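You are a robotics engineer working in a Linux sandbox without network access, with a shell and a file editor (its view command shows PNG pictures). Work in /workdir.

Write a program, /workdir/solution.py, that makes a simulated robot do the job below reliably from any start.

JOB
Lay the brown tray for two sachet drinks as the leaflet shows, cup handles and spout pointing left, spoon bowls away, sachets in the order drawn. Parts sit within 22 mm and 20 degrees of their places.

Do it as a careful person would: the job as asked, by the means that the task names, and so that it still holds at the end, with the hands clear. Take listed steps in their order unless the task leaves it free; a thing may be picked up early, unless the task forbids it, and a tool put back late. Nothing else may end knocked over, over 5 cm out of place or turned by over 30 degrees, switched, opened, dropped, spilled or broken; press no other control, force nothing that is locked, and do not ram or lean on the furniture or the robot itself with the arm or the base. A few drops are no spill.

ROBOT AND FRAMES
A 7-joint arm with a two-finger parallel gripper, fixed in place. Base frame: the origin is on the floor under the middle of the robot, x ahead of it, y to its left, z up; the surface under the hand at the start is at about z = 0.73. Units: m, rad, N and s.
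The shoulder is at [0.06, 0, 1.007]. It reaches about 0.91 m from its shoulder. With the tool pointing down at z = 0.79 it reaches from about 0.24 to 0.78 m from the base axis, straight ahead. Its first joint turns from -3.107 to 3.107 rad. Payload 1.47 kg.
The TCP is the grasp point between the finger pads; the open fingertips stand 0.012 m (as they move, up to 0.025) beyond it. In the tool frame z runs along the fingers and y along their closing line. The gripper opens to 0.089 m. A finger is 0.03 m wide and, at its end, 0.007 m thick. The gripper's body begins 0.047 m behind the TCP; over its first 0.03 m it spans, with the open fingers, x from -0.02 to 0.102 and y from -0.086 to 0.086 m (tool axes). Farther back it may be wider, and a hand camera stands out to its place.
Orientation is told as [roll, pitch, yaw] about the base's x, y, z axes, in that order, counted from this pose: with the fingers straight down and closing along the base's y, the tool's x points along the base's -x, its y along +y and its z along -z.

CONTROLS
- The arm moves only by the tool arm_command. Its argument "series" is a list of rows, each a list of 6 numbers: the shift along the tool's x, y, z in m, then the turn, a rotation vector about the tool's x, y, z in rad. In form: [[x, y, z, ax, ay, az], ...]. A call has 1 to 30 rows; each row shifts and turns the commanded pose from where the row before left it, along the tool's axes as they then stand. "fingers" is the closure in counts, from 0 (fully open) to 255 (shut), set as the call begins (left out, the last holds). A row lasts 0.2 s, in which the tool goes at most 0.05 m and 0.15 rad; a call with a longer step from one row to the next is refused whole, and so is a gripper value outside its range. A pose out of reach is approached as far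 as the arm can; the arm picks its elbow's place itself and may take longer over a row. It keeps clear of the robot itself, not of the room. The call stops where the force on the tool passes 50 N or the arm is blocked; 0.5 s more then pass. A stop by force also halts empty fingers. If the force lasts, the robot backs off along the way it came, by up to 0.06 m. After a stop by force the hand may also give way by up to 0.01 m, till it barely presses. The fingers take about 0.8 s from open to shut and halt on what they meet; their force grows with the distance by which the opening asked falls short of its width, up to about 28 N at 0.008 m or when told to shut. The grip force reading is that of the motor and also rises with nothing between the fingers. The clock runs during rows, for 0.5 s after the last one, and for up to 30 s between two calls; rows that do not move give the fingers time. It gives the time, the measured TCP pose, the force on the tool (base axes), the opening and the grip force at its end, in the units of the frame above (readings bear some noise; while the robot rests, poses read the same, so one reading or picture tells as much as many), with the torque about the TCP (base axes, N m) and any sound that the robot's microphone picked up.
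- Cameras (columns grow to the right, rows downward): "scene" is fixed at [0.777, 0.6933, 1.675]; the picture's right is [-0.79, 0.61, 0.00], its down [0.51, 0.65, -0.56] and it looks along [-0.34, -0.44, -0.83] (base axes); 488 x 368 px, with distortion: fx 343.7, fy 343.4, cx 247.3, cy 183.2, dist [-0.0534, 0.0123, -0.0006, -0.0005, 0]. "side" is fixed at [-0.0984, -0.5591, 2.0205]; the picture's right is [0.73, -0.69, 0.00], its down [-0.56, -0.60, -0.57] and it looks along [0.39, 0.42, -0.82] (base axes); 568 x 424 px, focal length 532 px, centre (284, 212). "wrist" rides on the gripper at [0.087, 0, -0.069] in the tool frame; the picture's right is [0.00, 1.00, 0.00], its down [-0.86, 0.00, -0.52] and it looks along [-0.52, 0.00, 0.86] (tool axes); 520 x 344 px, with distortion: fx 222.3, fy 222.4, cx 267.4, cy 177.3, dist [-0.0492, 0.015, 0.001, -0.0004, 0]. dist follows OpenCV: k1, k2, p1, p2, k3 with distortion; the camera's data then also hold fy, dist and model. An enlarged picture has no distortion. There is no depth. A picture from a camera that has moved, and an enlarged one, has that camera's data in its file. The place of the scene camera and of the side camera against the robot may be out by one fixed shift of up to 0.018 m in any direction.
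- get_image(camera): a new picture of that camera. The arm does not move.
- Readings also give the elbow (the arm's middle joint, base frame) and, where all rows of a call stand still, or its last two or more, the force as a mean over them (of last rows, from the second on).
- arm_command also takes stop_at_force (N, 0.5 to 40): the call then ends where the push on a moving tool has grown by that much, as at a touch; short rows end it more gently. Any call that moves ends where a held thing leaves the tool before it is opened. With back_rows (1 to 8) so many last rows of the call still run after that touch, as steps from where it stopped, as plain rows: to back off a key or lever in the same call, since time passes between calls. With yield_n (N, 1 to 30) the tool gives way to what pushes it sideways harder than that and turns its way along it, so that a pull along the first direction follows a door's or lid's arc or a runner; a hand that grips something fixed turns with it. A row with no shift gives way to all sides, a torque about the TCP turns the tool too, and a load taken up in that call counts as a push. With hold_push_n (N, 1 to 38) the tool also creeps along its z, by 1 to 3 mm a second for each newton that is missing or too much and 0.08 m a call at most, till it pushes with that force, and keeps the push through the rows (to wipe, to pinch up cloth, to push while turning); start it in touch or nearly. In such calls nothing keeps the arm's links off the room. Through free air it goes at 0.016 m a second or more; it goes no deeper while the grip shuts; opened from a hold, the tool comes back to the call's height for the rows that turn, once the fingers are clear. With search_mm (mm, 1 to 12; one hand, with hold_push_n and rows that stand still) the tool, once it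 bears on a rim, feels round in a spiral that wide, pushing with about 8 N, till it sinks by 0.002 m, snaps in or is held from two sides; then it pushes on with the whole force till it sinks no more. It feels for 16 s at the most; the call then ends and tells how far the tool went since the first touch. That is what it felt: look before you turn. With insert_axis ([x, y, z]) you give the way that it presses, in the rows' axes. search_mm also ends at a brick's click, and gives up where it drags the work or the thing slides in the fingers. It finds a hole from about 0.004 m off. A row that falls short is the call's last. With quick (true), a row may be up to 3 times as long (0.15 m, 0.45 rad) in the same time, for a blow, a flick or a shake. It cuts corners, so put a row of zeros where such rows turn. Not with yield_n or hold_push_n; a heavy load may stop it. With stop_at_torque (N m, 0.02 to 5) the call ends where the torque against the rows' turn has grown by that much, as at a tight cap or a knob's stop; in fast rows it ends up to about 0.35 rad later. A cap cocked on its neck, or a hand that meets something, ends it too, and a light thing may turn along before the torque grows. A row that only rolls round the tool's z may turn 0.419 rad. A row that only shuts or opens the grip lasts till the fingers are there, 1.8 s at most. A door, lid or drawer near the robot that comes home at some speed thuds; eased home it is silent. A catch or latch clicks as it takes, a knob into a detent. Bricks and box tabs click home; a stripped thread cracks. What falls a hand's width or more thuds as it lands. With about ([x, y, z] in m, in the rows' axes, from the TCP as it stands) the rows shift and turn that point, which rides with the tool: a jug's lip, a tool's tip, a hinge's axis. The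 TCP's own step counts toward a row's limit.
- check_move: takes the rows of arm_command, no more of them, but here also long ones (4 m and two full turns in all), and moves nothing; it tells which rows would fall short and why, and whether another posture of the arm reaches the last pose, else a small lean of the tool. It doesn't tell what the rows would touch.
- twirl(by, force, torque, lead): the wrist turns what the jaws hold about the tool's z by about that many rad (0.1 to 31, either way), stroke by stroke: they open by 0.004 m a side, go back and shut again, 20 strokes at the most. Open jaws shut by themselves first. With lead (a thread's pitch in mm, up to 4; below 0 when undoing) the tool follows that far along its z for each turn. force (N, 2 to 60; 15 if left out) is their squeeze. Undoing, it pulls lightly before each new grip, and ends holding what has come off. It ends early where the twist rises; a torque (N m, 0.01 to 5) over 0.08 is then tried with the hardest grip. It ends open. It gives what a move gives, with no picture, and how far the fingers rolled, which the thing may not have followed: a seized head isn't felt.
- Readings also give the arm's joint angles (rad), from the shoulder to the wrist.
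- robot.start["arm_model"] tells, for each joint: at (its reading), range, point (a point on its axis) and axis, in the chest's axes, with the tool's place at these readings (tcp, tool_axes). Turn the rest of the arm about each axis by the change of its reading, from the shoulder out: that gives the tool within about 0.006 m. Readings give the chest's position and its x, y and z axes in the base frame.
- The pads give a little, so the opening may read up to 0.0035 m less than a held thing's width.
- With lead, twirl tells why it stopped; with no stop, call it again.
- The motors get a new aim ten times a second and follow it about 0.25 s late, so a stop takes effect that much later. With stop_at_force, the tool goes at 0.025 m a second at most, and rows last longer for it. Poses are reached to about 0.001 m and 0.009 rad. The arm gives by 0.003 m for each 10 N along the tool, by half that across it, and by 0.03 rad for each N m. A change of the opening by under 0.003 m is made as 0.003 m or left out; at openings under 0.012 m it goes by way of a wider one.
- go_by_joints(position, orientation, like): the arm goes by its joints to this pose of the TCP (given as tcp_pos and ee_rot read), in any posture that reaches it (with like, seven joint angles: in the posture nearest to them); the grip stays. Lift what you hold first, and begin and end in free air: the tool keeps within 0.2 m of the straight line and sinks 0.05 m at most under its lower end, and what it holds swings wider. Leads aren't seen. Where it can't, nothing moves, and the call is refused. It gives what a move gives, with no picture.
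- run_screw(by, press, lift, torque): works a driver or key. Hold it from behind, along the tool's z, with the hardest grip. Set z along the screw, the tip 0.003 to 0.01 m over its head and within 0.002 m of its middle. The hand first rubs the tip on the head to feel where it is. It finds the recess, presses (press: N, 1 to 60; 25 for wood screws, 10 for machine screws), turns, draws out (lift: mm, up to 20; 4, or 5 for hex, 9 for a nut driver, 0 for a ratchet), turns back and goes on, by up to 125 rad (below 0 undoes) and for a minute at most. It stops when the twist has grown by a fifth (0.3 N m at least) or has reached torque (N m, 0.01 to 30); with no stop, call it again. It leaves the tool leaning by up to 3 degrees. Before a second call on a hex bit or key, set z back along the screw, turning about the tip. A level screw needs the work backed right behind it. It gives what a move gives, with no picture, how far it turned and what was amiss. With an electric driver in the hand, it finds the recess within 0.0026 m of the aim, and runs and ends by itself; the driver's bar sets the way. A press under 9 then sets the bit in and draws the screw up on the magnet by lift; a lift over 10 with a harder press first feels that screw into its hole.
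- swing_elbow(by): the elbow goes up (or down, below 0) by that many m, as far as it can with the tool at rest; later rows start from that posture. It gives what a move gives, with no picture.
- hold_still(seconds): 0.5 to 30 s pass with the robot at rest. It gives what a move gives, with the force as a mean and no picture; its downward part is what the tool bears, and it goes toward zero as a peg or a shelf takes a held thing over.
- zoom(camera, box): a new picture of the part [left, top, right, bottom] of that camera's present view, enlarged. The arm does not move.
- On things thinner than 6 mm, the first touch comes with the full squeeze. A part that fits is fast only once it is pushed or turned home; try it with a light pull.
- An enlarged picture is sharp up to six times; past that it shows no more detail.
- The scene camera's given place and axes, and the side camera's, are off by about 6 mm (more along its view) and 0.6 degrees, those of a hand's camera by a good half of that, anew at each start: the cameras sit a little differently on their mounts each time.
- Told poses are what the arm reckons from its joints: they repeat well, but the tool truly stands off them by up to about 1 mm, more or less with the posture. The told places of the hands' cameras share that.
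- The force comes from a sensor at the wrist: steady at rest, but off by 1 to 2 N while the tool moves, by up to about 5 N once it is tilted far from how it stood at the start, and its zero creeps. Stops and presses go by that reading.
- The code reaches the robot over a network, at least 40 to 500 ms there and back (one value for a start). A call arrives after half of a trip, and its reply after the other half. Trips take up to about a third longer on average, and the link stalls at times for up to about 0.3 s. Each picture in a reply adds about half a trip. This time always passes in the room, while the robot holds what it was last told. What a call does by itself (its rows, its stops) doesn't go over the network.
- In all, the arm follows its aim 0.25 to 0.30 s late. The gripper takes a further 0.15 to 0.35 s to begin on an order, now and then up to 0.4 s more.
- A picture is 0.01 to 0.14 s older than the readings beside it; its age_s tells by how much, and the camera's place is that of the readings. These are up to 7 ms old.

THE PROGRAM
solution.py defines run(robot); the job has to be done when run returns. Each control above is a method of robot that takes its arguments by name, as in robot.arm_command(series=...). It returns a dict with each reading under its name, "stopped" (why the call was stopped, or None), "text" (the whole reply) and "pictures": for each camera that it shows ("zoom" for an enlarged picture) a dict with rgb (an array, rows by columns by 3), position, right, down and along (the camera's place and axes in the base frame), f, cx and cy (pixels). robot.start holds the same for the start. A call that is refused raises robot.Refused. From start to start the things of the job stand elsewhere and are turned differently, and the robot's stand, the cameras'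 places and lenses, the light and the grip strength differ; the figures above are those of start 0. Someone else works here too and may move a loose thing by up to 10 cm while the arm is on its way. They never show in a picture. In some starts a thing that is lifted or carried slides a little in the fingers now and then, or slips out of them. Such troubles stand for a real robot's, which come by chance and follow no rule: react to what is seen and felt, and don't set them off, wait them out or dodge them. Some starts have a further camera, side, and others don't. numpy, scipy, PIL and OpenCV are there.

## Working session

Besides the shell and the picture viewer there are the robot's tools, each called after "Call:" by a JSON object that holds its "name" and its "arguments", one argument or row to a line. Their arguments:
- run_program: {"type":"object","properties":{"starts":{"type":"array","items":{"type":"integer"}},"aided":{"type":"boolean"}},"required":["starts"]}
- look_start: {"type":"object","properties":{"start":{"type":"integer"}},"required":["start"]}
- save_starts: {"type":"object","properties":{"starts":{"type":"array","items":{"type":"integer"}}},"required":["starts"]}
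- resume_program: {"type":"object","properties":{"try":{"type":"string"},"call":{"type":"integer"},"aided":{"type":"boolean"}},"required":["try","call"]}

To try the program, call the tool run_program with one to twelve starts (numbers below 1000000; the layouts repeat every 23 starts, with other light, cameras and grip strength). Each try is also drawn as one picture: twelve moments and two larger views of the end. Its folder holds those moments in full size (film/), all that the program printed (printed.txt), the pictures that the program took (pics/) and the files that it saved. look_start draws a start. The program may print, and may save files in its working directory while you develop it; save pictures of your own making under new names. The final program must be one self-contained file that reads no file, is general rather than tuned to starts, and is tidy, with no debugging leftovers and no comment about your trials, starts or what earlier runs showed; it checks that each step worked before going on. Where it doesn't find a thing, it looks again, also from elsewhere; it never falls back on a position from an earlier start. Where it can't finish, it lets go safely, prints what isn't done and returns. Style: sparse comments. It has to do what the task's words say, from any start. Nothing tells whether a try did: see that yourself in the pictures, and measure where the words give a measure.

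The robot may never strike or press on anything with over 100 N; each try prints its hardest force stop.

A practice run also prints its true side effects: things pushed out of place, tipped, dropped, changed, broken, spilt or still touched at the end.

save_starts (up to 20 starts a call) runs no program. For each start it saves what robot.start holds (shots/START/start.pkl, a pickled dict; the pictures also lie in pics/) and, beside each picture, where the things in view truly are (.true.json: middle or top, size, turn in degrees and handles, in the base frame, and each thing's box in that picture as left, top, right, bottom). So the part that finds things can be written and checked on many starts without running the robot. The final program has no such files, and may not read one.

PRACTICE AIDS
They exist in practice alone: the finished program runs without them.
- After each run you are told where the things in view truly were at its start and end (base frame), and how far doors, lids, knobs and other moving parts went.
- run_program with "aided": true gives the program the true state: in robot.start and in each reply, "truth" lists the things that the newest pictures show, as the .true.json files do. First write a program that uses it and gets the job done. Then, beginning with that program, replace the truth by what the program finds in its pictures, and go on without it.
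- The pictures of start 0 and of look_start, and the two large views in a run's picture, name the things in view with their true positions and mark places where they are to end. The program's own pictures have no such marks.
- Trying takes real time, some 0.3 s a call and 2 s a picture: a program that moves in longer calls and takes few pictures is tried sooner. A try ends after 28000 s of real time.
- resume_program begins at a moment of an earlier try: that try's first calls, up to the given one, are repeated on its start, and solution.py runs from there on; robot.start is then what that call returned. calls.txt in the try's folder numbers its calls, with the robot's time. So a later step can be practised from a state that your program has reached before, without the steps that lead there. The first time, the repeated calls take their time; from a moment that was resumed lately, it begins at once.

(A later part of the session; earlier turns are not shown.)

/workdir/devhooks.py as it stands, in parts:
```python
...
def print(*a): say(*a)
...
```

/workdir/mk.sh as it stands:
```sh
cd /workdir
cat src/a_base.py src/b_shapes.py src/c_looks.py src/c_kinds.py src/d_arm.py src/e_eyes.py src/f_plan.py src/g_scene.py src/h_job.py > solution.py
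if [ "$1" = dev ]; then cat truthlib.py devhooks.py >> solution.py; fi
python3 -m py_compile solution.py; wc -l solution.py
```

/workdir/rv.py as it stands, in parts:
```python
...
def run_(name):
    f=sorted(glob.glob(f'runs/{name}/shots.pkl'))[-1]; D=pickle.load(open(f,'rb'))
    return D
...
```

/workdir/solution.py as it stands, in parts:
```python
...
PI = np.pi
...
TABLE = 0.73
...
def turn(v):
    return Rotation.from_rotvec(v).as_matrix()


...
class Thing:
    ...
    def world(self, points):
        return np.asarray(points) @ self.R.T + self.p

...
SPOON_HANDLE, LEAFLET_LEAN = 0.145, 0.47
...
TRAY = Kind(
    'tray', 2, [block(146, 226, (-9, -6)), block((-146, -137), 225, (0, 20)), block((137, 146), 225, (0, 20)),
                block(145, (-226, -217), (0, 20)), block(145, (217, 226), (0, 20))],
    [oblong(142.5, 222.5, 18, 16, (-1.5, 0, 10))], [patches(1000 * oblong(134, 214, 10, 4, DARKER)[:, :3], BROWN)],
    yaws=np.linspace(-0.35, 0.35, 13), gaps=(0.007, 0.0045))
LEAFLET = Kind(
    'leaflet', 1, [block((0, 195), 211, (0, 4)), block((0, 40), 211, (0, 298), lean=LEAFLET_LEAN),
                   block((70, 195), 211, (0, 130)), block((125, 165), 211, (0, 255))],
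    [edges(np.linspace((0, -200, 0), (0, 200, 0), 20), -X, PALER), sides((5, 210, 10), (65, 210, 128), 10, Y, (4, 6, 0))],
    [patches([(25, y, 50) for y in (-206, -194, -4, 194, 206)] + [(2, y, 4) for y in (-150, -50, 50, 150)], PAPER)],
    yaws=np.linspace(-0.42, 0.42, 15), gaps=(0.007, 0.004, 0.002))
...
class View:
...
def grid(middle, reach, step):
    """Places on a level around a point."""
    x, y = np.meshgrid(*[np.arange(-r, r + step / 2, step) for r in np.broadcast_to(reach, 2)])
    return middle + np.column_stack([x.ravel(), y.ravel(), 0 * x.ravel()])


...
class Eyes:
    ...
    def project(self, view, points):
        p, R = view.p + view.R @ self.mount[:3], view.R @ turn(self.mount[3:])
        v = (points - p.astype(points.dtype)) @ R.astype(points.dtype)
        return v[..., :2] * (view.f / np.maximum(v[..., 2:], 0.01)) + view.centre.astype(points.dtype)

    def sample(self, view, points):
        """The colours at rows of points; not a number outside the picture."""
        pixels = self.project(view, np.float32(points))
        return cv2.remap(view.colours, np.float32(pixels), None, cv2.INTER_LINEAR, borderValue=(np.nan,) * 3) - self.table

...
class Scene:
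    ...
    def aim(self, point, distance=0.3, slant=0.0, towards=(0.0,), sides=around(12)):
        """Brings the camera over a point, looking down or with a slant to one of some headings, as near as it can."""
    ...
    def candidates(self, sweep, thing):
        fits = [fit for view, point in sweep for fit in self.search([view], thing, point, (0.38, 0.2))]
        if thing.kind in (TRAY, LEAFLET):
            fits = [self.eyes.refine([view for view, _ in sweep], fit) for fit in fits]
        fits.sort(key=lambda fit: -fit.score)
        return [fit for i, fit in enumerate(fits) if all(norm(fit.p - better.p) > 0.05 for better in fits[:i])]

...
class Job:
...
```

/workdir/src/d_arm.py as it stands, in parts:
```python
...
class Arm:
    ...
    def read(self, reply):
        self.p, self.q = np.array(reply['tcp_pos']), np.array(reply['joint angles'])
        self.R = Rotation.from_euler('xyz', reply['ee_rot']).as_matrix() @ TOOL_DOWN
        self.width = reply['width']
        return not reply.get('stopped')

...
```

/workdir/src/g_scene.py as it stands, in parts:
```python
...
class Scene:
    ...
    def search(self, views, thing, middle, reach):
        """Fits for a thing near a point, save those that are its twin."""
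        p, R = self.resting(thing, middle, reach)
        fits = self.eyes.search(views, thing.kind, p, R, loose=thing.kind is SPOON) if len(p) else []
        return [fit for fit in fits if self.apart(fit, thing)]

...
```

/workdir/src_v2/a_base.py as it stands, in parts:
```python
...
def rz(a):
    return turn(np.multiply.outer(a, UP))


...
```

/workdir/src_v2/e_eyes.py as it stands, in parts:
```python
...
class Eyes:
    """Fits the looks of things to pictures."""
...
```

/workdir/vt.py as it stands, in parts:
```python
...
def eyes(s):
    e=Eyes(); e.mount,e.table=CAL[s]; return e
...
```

View /workdir/pics/m1.png

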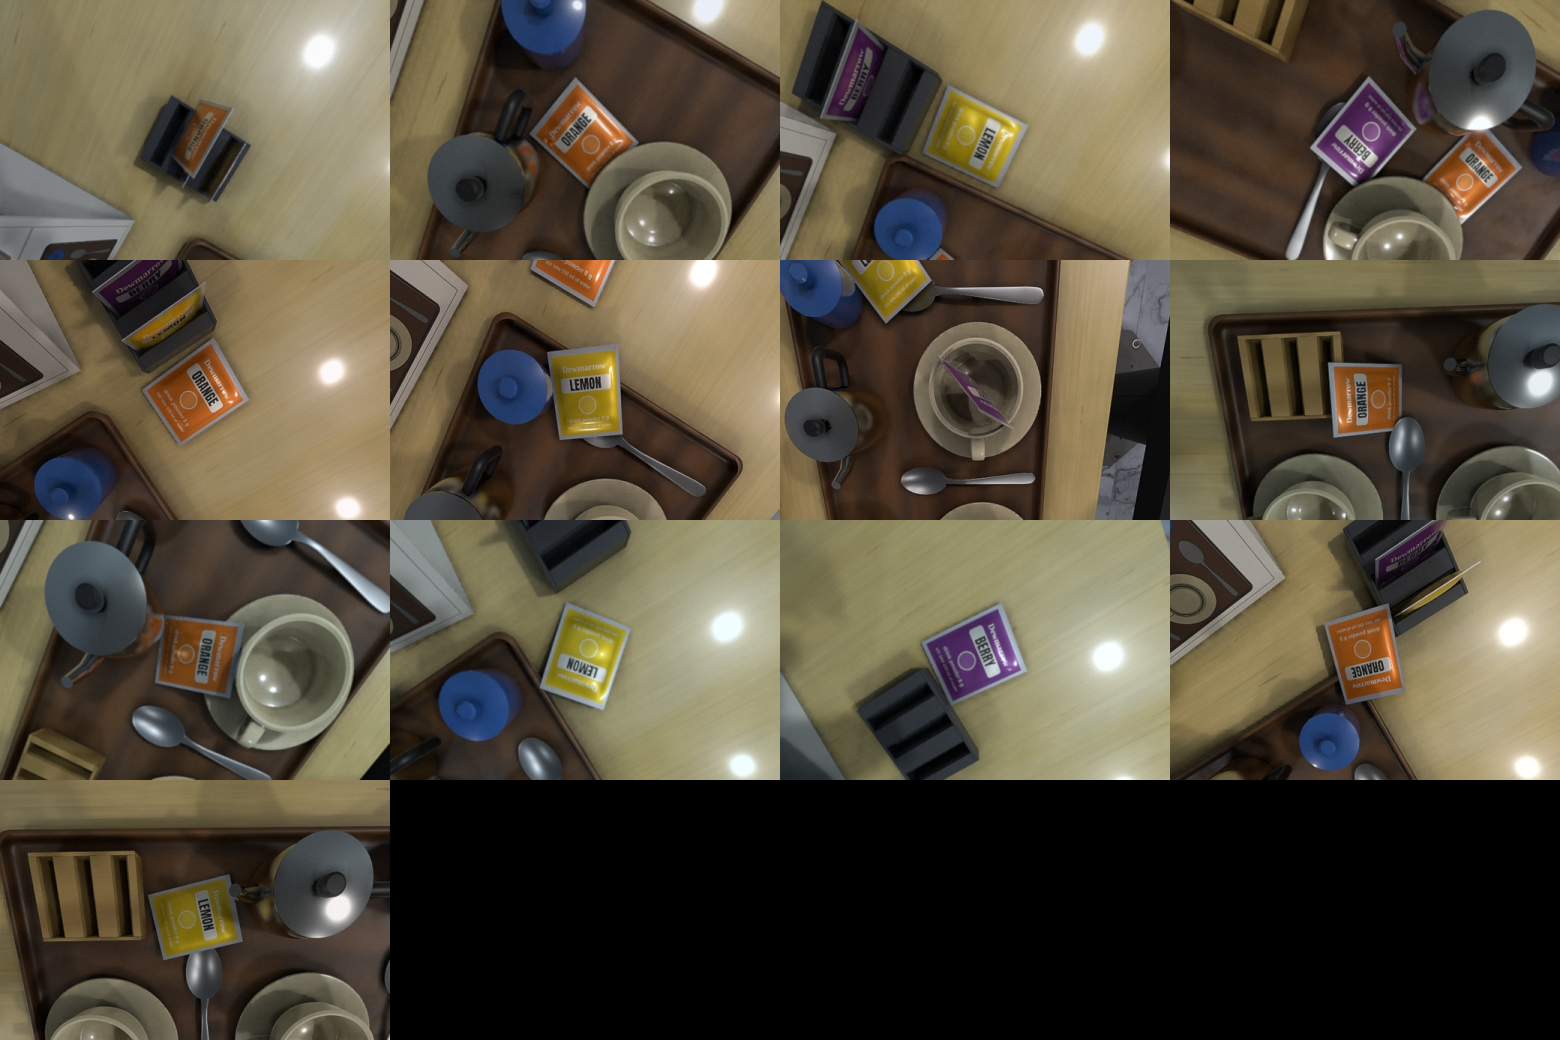

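```bash
cd /workdir && cat > /tmp/b.py <<'E'
import glob,re
for f in sorted(glob.glob('runs/0[12][0-9]*/log.txt')):
    name=None; out=[]; shut=0
    for l in open(f):
        m=re.search(r'LAY (.*)',l)
        if m: name=m.group(1)
        m=re.search(r'shut ([\d.]+)',l)
        if m: shut=float(m.group(1))
        m=re.search(r' set \[(.*?)\] w ([\d.]+)',l)
        if m:
            v=[float(x) for x in m.group(1).split()]
            if max(map(abs,v))>3 or (abs(float(m.group(2))-shut)>1.0 and 'saucer' not in name): out.append(f'{name} set{v} w{shut}->{m.group(2)}')
        if 'held thing left' in l: out.append('LOST '+str(name))
        if 'barred' in l: out.append('barred '+str(name))
    if out and '022' not in f: print(f[5:-8],'; '.join(out))
E
python3 /tmp/b.py; grep -h "set \[" -B3 runs/021*/log.txt | grep -A3 "open 16" | grep -E "shut|set" | awk '{printf "%s ", $NF} END{print ""}'
```

```text
017_start103 LOST None; LOST None; LOST None
018_start0 LOST right spoon; rack set[-1.1, 0.6, 6.2] w74.0->74.0
018_start5 right cup set[0.5, -0.6, 3.2] w8.0->8.0
019_start201 rack set[0.2, -0.6, 12.1] w73.9->73.9; pot set[-0.0, -0.3, 1.9] w70.8->69.6; left cup set[0.5, 1.4, 3.8] w8.4->8.4; right cup set[2.6, -0.7, 7.5] w8.4->8.7; barred lemon sachet
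019_start202 rack set[0.5, -0.2, 4.1] w74.1->74.1; pot set[0.2, -0.6, 5.3] w70.8->69.2; left cup set[1.4, 1.2, 5.2] w8.4->8.4; right cup set[1.0, 0.7, 3.6] w8.4->8.0; berry sachet set[-0.7, 1.2, 4.7] w6.9->6.4
019_start204 left cup set[0.8, 0.5, 3.6] w8.0->8.0; right cup set[1.5, -0.4, 3.3] w8.4->8.0
019_start205 rack set[-0.2, -0.6, 4.0] w74.1->74.1; pot set[-0.1, 0.2, 6.1] w70.1->68.5; right cup set[0.9, -1.2, 3.3] w8.4->8.1; lemon sachet set[-0.9, 0.1, 10.0] w6.8->5.6
019_start206 lemon sachet set[-0.7, 0.1, 3.4] w6.5->6.5
019_start207 left cup set[0.7, 0.8, 3.1] w8.4->8.4; right cup set[1.3, -0.7, 3.6] w8.4->8.4
019_start208 left cup set[0.8, 0.5, 3.8] w8.4->8.1; right cup set[1.3, -1.0, 5.0] w8.4->8.4; orange sachet set[-0.7, -0.5, 6.8] w6.8->6.8
019_start209 rack set[0.4, -0.5, 6.7] w74.4->74.0; lemon sachet set[-0.0, 1.0, 6.8] w6.4->6.4
019_start210 LOST rack; barred rack; rack set[-0.2, -0.2, 4.2] w74.0->74.0; right cup set[1.4, -1.4, 4.6] w8.5->7.9
019_start211 left cup set[1.3, 0.7, 3.6] w8.4->8.4; right cup set[0.9, -0.7, 3.4] w8.4->8.4
020_start201 LOST None
021_start300 LOST right saucer; left cup set[1.4, 1.1, 3.5] w8.8->8.5; right cup set[1.3, -1.2, 3.3] w8.8->8.5; orange sachet set[0.1, 0.0, 5.7] w6.8->6.8
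021_start301 left cup set[1.0, 0.7, 3.8] w8.3->8.3; right cup set[1.3, 0.2, 3.3] w8.3->7.9
021_start302 left cup set[0.2, 0.3, 3.2] w8.4->8.4; right cup set[0.7, -1.0, 3.4] w8.4->8.1
021_start303 pot set[0.4, -0.4, 2.9] w70.3->69.2; left cup set[0.8, 0.2, 3.4] w8.5->8.1; right cup set[1.0, -0.5, 3.6] w8.5->8.5; sugar lid set[0.1, 0.1, 4.8] w14.8->14.8; orange sachet set[-0.8, 0.3, 7.4] w6.3->5.9; lemon sachet set[-0.6, -0.1, 12.6] w6.3->5.6
021_start304 left cup set[1.0, 0.2, 3.7] w8.4->8.4; right cup set[0.8, -0.5, 3.6] w8.4->8.0
021_start305 LOST rack; LOST pot; left cup set[0.6, 1.9, 3.7] w8.6->8.6; right cup set[1.2, -0.8, 3.8] w8.6->8.6; berry sachet set[-0.8, 0.2, 6.4] w6.2->6.2
021_start306 left cup set[1.2, 0.2, 3.7] w8.4->8.4; right cup set[1.1, -0.5, 3.7] w8.4->7.9
021_start307 left cup set[0.7, -0.1, 3.1] w8.4->8.4
021_start308 left cup set[1.1, 0.6, 3.5] w8.4->8.4; right cup set[0.5, -0.3, 3.1] w8.4->8.1
021_start309 right cup set[1.1, -1.4, 3.3] w8.4->8.4; LOST sugar lid
021_start310 left cup set[1.1, 1.0, 3.2] w8.4->8.4; right cup set[1.2, -0.8, 3.6] w8.4->8.1; orange sachet set[-0.1, -0.4, 4.7] w6.4->6.4
021_start311 right cup set[0.3, -0.7, 3.4] w8.4->8.4
023_start412 left cup set[1.1, 0.3, 3.6] w8.4->8.4; right cup set[0.9, -1.1, 3.6] w8.4->8.0
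023_start413 LOST left saucer; left cup set[1.7, 1.5, 6.6] w8.4->8.4; right cup set[1.3, -1.2, 3.6] w8.4->8.0; LOST sugar lid; LOST pot lid
023_start414 right cup set[1.3, -0.7, 3.6] w8.5->8.5
023_start415 left cup set[0.3, 0.8, 3.4] w8.5->8.5; right cup set[0.9, -0.5, 3.4] w8.5->8.5
023_start416 left cup set[1.3, 0.7, 3.2] w8.3->8.3; right cup set[1.3, -0.6, 3.8] w8.3->7.9
023_start417 left cup set[0.5, 0.4, 3.5] w8.4->8.4; right cup set[0.9, -0.0, 3.5] w8.4->8.1
6.8 6.0 7.5 6.8 7.2 6.8 6.8 6.5 7.5 6.7 8.4 7.5 7.0 4.8 8.1 7.0 7.7 6.6 8.4 7.7 7.0 6.6 6.2 5.9 8.4 7.2 8.9 7.7 7.7 7.3 7.7 7.3 8.1 7.2 7.5 6.7 7.2 6.8 8.0 7.2 7.3 5.6 8.1 7.3 7.2 6.4 8.0 7.2 
```

```bash
cd /workdir && for s in 400 401 404 409 411; do echo == $s; sed -n '/DROP.*right spoon/,$p' runs/022_start$s/log.txt | grep -v -E "tray|beaker|LAY" | head -15 | cut -c6-170 | sed 's/; the commanded.*//; s/ cpu.*//'; done
```

```text
== 400
#182 DROP[75] right spoon 1 at [489. 512. 809.] off 101 tilt 49
#190   fit[79] spoon 0.50 at [455.7 498.8 853.6] moved [ 9.7 77.9 -0. ] yaw -158 tilt 52 err [ 0.4 -0.9  0.3] yaw 2 truetilt 49
#194   fit[81] spoon 0.54 at [456.5 499.8 854.9] moved [0.8 0.9 1.3] yaw -159 tilt 55 err [1.2 0.  1.5] yaw 1 truetilt 49
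#194    plan[3] tilt 55 open 50 cost 4.0 skew 0.15 h 0.99
#198    shut 38.0
#203       stopped stopped in row 29: the held thing left the tool
#205 right spoon: it slipped out of the fingers
#213   fit[85] spoon 0.59 at [ 412.  -155.5  738.6] moved [   6.7  -19.7 -116.3] yaw -30 tilt 6 err [-0.4 -2.  -5.4] yaw 0 truetilt 176
#217   fit[87] spoon 0.64 at [ 411.8 -155.3  737.3] moved [-0.2  0.3 -1.3] yaw -30 tilt 8 err [-0.5 -1.8 -6.7] yaw 0 truetilt 176
#217 right spoon: no way to move the spoon
#229   fit[93] spoon 0.56 at [464.3 544.5 859.2] moved [-0.6 -1.1  0.6] yaw 145 tilt 125 err [-2.9  0.7  3. ] yaw 1 truetilt 122
#229    plan[5] tilt 45 open 50 cost 0.5 skew 0 h 0.99
#234    shut 38.5
#240    set [ 0.6 -0.7  0.2] w 38.5
#246   fit[95] spoon 0.63 at [432.   76.  745.3] moved [-1.7  0.5  0.3] yaw 1 tilt 9 err [ 0.1  1.  -0.4] yaw 1 truetilt 7
== 401
#201 DROP[80] right spoon 1 at [444. 458. 824.] off 87 tilt 34
#209   fit[84] spoon 0.26 at [293.2 496.7 736.7] moved [-124.1  121.7 -116.9] yaw 56 tilt 6 err [-108.3   56.7 -120.8] yaw -147 truetilt 34
#213   fit[86] spoon 0.28 at [293.9 496.6 734.8] moved [ 0.7 -0.1 -2. ] yaw 55 tilt 9 err [-107.6   56.6 -122.8] yaw -148 truetilt 34
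#213 right spoon: no way to move the spoon
#221   fit[90] spoon 0.32 at [294.4 498.  736.8] moved [0.5 1.4 2. ] yaw 63 tilt 6 err [-107.1   58.  -120.7] yaw -140 truetilt 34
#221 right spoon: no way to move the spoon
#233   fit[96] spoon 0.52 at [428.4 494.6 861.1] moved [-2.4 -6.1  5. ] yaw 153 tilt 123 err [-3.2  0.2  4.8] yaw 4 truetilt 122
#233    plan[6] tilt 73 open 50 cost 0.0 skew 0 h 0.99
#239    shut 38.4
#245    set [-0.8 -0.5  1.1] w 38.4
#251   fit[98] spoon 0.68 at [429.7  26.7 745. ] moved [-6.1  0.5 -0. ] yaw 3 tilt 8 err [ 0.8  1.7 -0.7] yaw 1 truetilt 7
#251    end left spoon [-6.1  0.5 -0. ] yaw 3 tilt 8 True
#259   fit[102] rack 0.65 at [ 445.5 -474.1  730. ] moved [-0.1  0.1  0. ] yaw 8 tilt 0 err [1.5 0.9 0. ] yaw 0 truetilt 0
#259    plan[7] tilt 0 open 89 cost 0.0 skew 0.0 h 0.85
#264    shut 74.1
== 404
#199 DROP[81] right spoon 1 at [516. 506. 825.] off 78 tilt 33
#207   fit[85] spoon 0.24 at [384.5 518.3 736.9] moved [ -99.2   83.5 -117. ] yaw -139 tilt 8 err [ -85.2   18.8 -120.8] yaw 33 truetilt 33
#211   fit[87] spoon 0.30 at [385.3 516.9 737.7] moved [ 0.8 -1.4  0.9] yaw -139 tilt 1 err [ -84.5   17.4 -120. ] yaw 33 truetilt 33
#211 right spoon: no way to move the spoon
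#219   fit[91] spoon 0.31 at [387.7 519.  738.7] moved [2.4 2.2 0.9] yaw -126 tilt 5 err [ -82.1   19.5 -119. ] yaw 46 truetilt 33
#219 right spoon: no way to move the spoon
#231   fit[97] spoon 0.56 at [519.6 552.9 857.8] moved [-0.2 -0.1 -0.7] yaw 127 tilt 125 err [-0.7  0.8  2.1] yaw -0 truetilt 123
#231    plan[6] tilt 18 open 50 cost 4.0 skew -0.15 h 1.00
#235    shut 38.3
#242    set [-1.  -0.4 -0.3] w 38.0
#248   fit[99] spoon 0.60 at [484.9  74.6 746.5] moved [0.6 1.2 1.5] yaw 6 tilt 7 err [1.4 0.8 0.7] yaw -7 truetilt 6
#248    end left spoon [0.6 1.2 1.5] yaw 6 tilt 7 True
#256   fit[103] rack 0.75 at [ 561.5 -484.4  730. ] moved [-0.1  0.1  0. ] yaw 143 tilt 0 err [-0.5 -1.4  0. ] yaw 0 truetilt 0
#256    plan[7] tilt 0 open 89 cost 0.0 skew 0.0 h 0.85
#261    shut 73.9
== 409
#183 DROP[75] right spoon 1 at [528. 556. 815.] off 98 tilt 46
#191   fit[79] spoon 0.56 at [491.9 547.1 855.5] moved [ 1.1 81.5  1.9] yaw -161 tilt 53 err [ 0.8  0.9 -1.9] yaw 4 truetilt 46
#195   fit[81] spoon 0.58 at [492.1 547.4 857. ] moved [0.1 0.3 1.6] yaw -164 tilt 50 err [ 0.9  1.2 -0.4] yaw 1 truetilt 46
#195    plan[3] tilt 61 open 50 cost 1.0 skew 0 h 0.97
#200    shut 38.1
#206       stopped stopped in row 7: the held thing left the tool
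#208 right spoon: it slipped out of the fingers
#218   fit[85] spoon 0.64 at [ 479.2 -105.8  737.5] moved [  11.8  -25.3 -119.5] yaw -7 tilt 3 err [ 0.7  2.1 -6.4] yaw 1 truetilt 176
#222   fit[87] spoon 0.68 at [ 479.7 -105.4  734.7] moved [ 0.5  0.4 -2.9] yaw -7 tilt 8 err [ 1.3  2.6 -9.3] yaw 1 truetilt 176
#222 right spoon: no way to move the spoon
#234   fit[93] spoon 0.54 at [507.6 594.6 856.2] moved [ 1.1  4.3 -1.3] yaw 150 tilt 118 err [-3.7  5.4 -2.2] yaw -2 truetilt 120
#234    plan[5] tilt 27 open 50 cost 3.8 skew -0.15 h 1.01
#238    shut 38.4
#244    set [0.5 0.9 0.3] w 37.1
#250   fit[95] spoon 0.65 at [488.2 131.5 745.8] moved [4.  1.7 0.8] yaw -0 tilt 8 err [1.3 2.5 0.1] yaw 1 truetilt 7
== 411
#196 DROP[79] right spoon 1 at [486. 498. 809.] off 92 tilt 49
#204   fit[83] spoon 0.57 at [452.4 491.7 853.9] moved [15.  71.5  1.1] yaw -173 tilt 52 err [ 2.  -1.3  0.5] yaw -1 truetilt 49
#208   fit[85] spoon 0.58 at [452.4 492.3 852.6] moved [-0.   0.6 -1.3] yaw -172 tilt 53 err [ 1.9 -0.7 -0.7] yaw -0 truetilt 49
#208    plan[4] tilt 58 open 50 cost 1.0 skew 0 h 0.99
#213    shut 38.1
#219       stopped stopped in row 30: the force on the tool changed by as much as was asked
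#220    set [-1. -0.  8.] w 6.5
#221 right spoon: it slipped out of the fingers
#231   fit[89] spoon 0.61 at [ 436.2 -129.6  744.4] moved [   2.7    8.5 -108.2] yaw 6 tilt 2 err [ 1.5 -1.5 -1.3] yaw 1 truetilt 7
#235   fit[91] spoon 0.72 at [ 435.6 -129.8  744.6] moved [-0.6 -0.2  0.1] yaw 6 tilt 3 err [ 0.9 -1.7 -1.1] yaw 1 truetilt 7
#235    end right spoon [ 1.2  8.3 -0.4] yaw 5 tilt 3 True
#247   fit[97] spoon 0.55 at [466.2 533.5 858. ] moved [-5.3 -4.9  2. ] yaw 133 tilt 124 err [-1.5 -1.2  1.7] yaw 1 truetilt 122
#247    plan[5] tilt 15 open 50 cost 1.0 skew 0 h 1.00
#251    shut 38.1
#258    set [-0.8 -0.8  0.4] w 38.1
```

```bash
cd /workdir && ls -t pics | head -40 | tr '\n' ' '; ls pics | grep -i leaf
```

```text
m1.png t.png t2.png side.png geo.png var.png g15.png g19.png a.png m_side.png m_scene.png 
```

```bash
cd /workdir && cat > /tmp/leaf.py <<'E'
def run(robot):
    job = Job(robot); sc = job.scene
    sweep = sc.sweep()
    bare = np.vstack([grid([0.55, y, TABLE], (0.25, 0.12), 0.01) for y in (-0.38, 0.38)])
    sc.eyes.table = np.nanmedian(np.hstack([sc.eyes.sample(view, bare[None]) for view, _ in sweep])[0], axis=0)
    for kind in (TRAY, LEAFLET): sc.things += sc.candidates(sweep, Thing(kind, np.zeros(3), np.eye(3)))[:1]
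    L = sc.things[1]; out = []
    for z in (0.22, 0.08):
        row = []
        for y in (0.105, -0.105):
            pt = L.world(np.array([0, y, z]) @ turn(-LEAFLET_LEAN * Y))
            sc.aim(pt, 0.3, 0.9, [L.yaw], [PI, 0])
            v = ((pt - sc.arm.p) @ sc.arm.R - sc.eye) @ sc.eye_axes; m = sc.lens.f / v[2] * v[:2] + sc.lens.centre
            pic = robot.zoom(camera='wrist', box=[int(max(0, m[0] - 135)), int(max(0, m[1] - 90)), int(min(519, m[0] + 135)), int(min(343, m[1] + 90))])['pictures']['zoom']
            yy, zz = np.meshgrid(y + 0.115 - np.arange(690) / 3000, z + 0.085 - np.arange(510) / 3000)
            P = L.world(np.stack([0 * yy, yy, zz], -1) @ turn(-LEAFLET_LEAN * Y))
            row.append(cv2.remap(pic['rgb'], np.float32(sc.eyes.project(View(pic), P)), None, cv2.INTER_CUBIC))
        out.append(np.hstack(row))
    cv2.imwrite('leaf.png', np.vstack(out)[..., ::-1])
E
sh mk.sh; cat /tmp/leaf.py >> solution.py
```

```text
1070 solution.py
```

Call:
{"name": "run_program", "arguments": {
  "starts": [417],
  "aided": true
}}

```text
start 417: the program ran to its end; ended at 33 s after 18 calls; force stops 0; side effects: none; picture: runs/025_start417/film.png
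truly, at the start (base frame, m): serving tray middle [0.47, -0.01, 0.74], turned -90.0 degrees; saucer middle [0.351, 0.325, 0.739], turned -96.0 degrees; cup middle [0.529, 0.295, 0.76], turned -25.0 degrees; spoon middle [0.537, 0.426, 0.809], turned -178.0 degrees; saucer middle [0.342, -0.399, 0.739], turned 107.0 degrees; cup middle [0.529, -0.314, 0.76], turned 25.0 degrees; spoon middle [0.546, 0.445, 0.809], turned 120.0 degrees; sachet rack middle [0.817, -0.324, 0.746], turned 76.0 degrees; orange sachet middle [0.696, -0.325, 0.775], turned -90.0 degrees; lemon sachet middle [0.632, -0.325, 0.775], turned -90.0 degrees; berry sachet middle [0.664, -0.325, 0.775], turned -90.0 degrees; hot water pot middle [0.756, 0.365, 0.776], turned -30.0 degrees; pot lid middle [0.327, 0.491, 0.744], turned -109.0 degrees; sugar bowl middle [0.556, -0.504, 0.757], turned -61.0 degrees; sugar lid middle [0.426, -0.567, 0.743], turned 137.0 degrees; leaflet middle [0.809, -0.009, 0.863], turned -88.0 degrees
truly, at the end (base frame, m): serving tray middle [0.47, -0.01, 0.74], turned -90.0 degrees; saucer middle [0.351, 0.325, 0.739], turned -96.0 degrees; cup middle [0.529, 0.295, 0.76], turned -25.0 degrees; spoon middle [0.537, 0.426, 0.809], turned -178.0 degrees; saucer middle [0.342, -0.399, 0.739], turned 107.0 degrees; cup middle [0.529, -0.314, 0.76], turned 25.0 degrees; spoon middle [0.546, 0.445, 0.809], turned 120.0 degrees; sachet rack middle [0.817, -0.324, 0.746], turned 76.0 degrees; orange sachet middle [0.696, -0.325, 0.775], turned -90.0 degrees; lemon sachet middle [0.632, -0.325, 0.775], turned -90.0 degrees; berry sachet middle [0.664, -0.325, 0.775], turned -90.0 degrees; hot water pot middle [0.756, 0.365, 0.776], turned -30.0 degrees; pot lid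 middle [0.327, 0.491, 0.744], turned -109.0 degrees; sugar bowl middle [0.556, -0.504, 0.757], turned -61.0 degrees; sugar lid middle [0.426, -0.567, 0.743], turned 137.0 degrees; leaflet middle [0.809, -0.009, 0.863], turned -88.0 degrees
truly, parts that move: light switch rocker turns from -7 (shut) to 7 (open) degrees: 7 at the start, 7 to 7 on the way, 7 at the end
```

View /workdir/runs/025_start417/leaf.png

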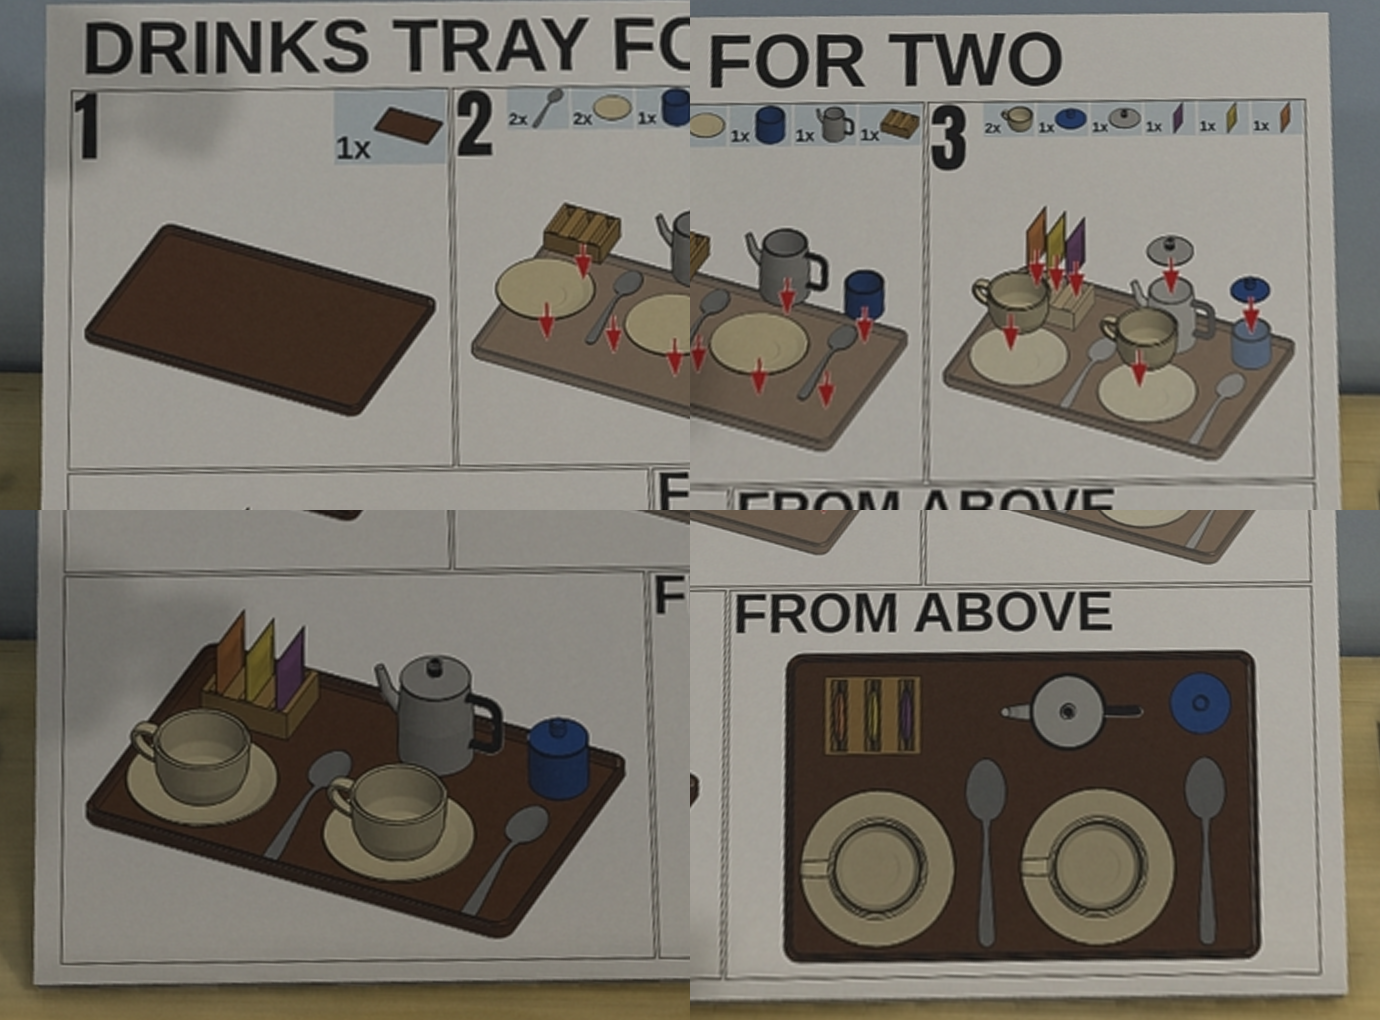

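```bash
cd /workdir && cat > /tmp/a.py <<'E'
exec(open('rv.py').read())
import re
zs=[]
for f in glob.glob('runs/0[12][0-9]*/log.txt'):
    for l in open(f):
        m=re.search(r'spoon ([\d.]+) at \[(.*?)\].*tilt (\d+) ',l)
        if m and 'fit[' in l:
            p=[float(x) for x in m.group(2).split()]; t=re.search(r'truetilt (\d+)',l)
            if p[2]<760 and float(m.group(1))>0.4: zs.append((p[2],int(t.group(1)) if t else -1,abs(p[1])<0.3e3))
zs=np.array(zs); up=zs[(zs[:,1]<90)&(zs[:,2]==1),0]; print('up on tray',len(up),np.percentile(up,[0,1,5,50,95,100])); print('other',zs[(zs[:,1]>90)|(zs[:,2]==0)][:, :2].tolist())
# rectify flat sachets
ims=[]
for s,k in ((413,1),(414,0),(416,2),(413,0)):
    D=run_(f'023_start{s}'); i=[i for i,x in enumerate(D['shots']) if 'drop' in x][k]; d=D['shots'][i]['drop']
    t=[t for t in D['shots'][i]['truth'] if t['name']==d['kind']][0]; e=Eyes(); e.mount=d['mount']; print(t)
    x=D['shots'][i-1]; a,b=np.meshgrid(np.arange(-200,200)/4000,np.arange(200,-200,-1)/4000); R=rz(np.radians(t['yaw']))
    P=np.stack([a,b,0*a],-1)@R.T+np.array(t['centre'])
    im=cv2.remap(pic(x)['rgb'],np.float32(e.project(View(pic(x)),P)),None,cv2.INTER_CUBIC)
    for u in range(0,400,40): im[u,::4]=255; im[::4,u]=255
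    ims.append(im)
cv2.imwrite('pics/m1.png',np.hstack(ims)[...,::-1])
E
OMP_NUM_THREADS=1 python3 /tmp/a.py
```

```text
up on tray 138 [742.6  742.78 743.4  744.6  745.9  746.5 ]
other [[745.7, 7.0], [738.6, 176.0], [737.3, 176.0], [737.2, 176.0], [738.0, 176.0], [745.3, 2.0], [745.5, 6.0], [737.5, 176.0], [734.7, 176.0], [736.2, 176.0], [735.6, 176.0], [740.0, 7.0], [739.6, 7.0], [739.8, 7.0], [740.1, 7.0], [740.3, 7.0], [740.2, 7.0], [739.9, 7.0]]
{'name': 'lemon sachet', 'centre': [0.515, -0.332, 0.735], 'size': [0.065, 0.009, 0.082], 'yaw': -85.0, 'tilt': 90, 'foot_top_z': [0.73, 0.739]}
{'name': 'orange sachet', 'centre': [0.575, -0.268, 0.735], 'size': [0.065, 0.009, 0.082], 'yaw': 3.0, 'tilt': 90, 'foot_top_z': [0.73, 0.739]}
{'name': 'berry sachet', 'centre': [0.65, -0.306, 0.735], 'size': [0.065, 0.009, 0.082], 'yaw': 174.0, 'tilt': 90, 'foot_top_z': [0.73, 0.739]}
{'name': 'orange sachet', 'centre': [0.459, -0.177, 0.74], 'size': [0.065, 0.009, 0.082], 'yaw': 77.0, 'tilt': 90, 'foot_top_z': [0.735, 0.744]}
```

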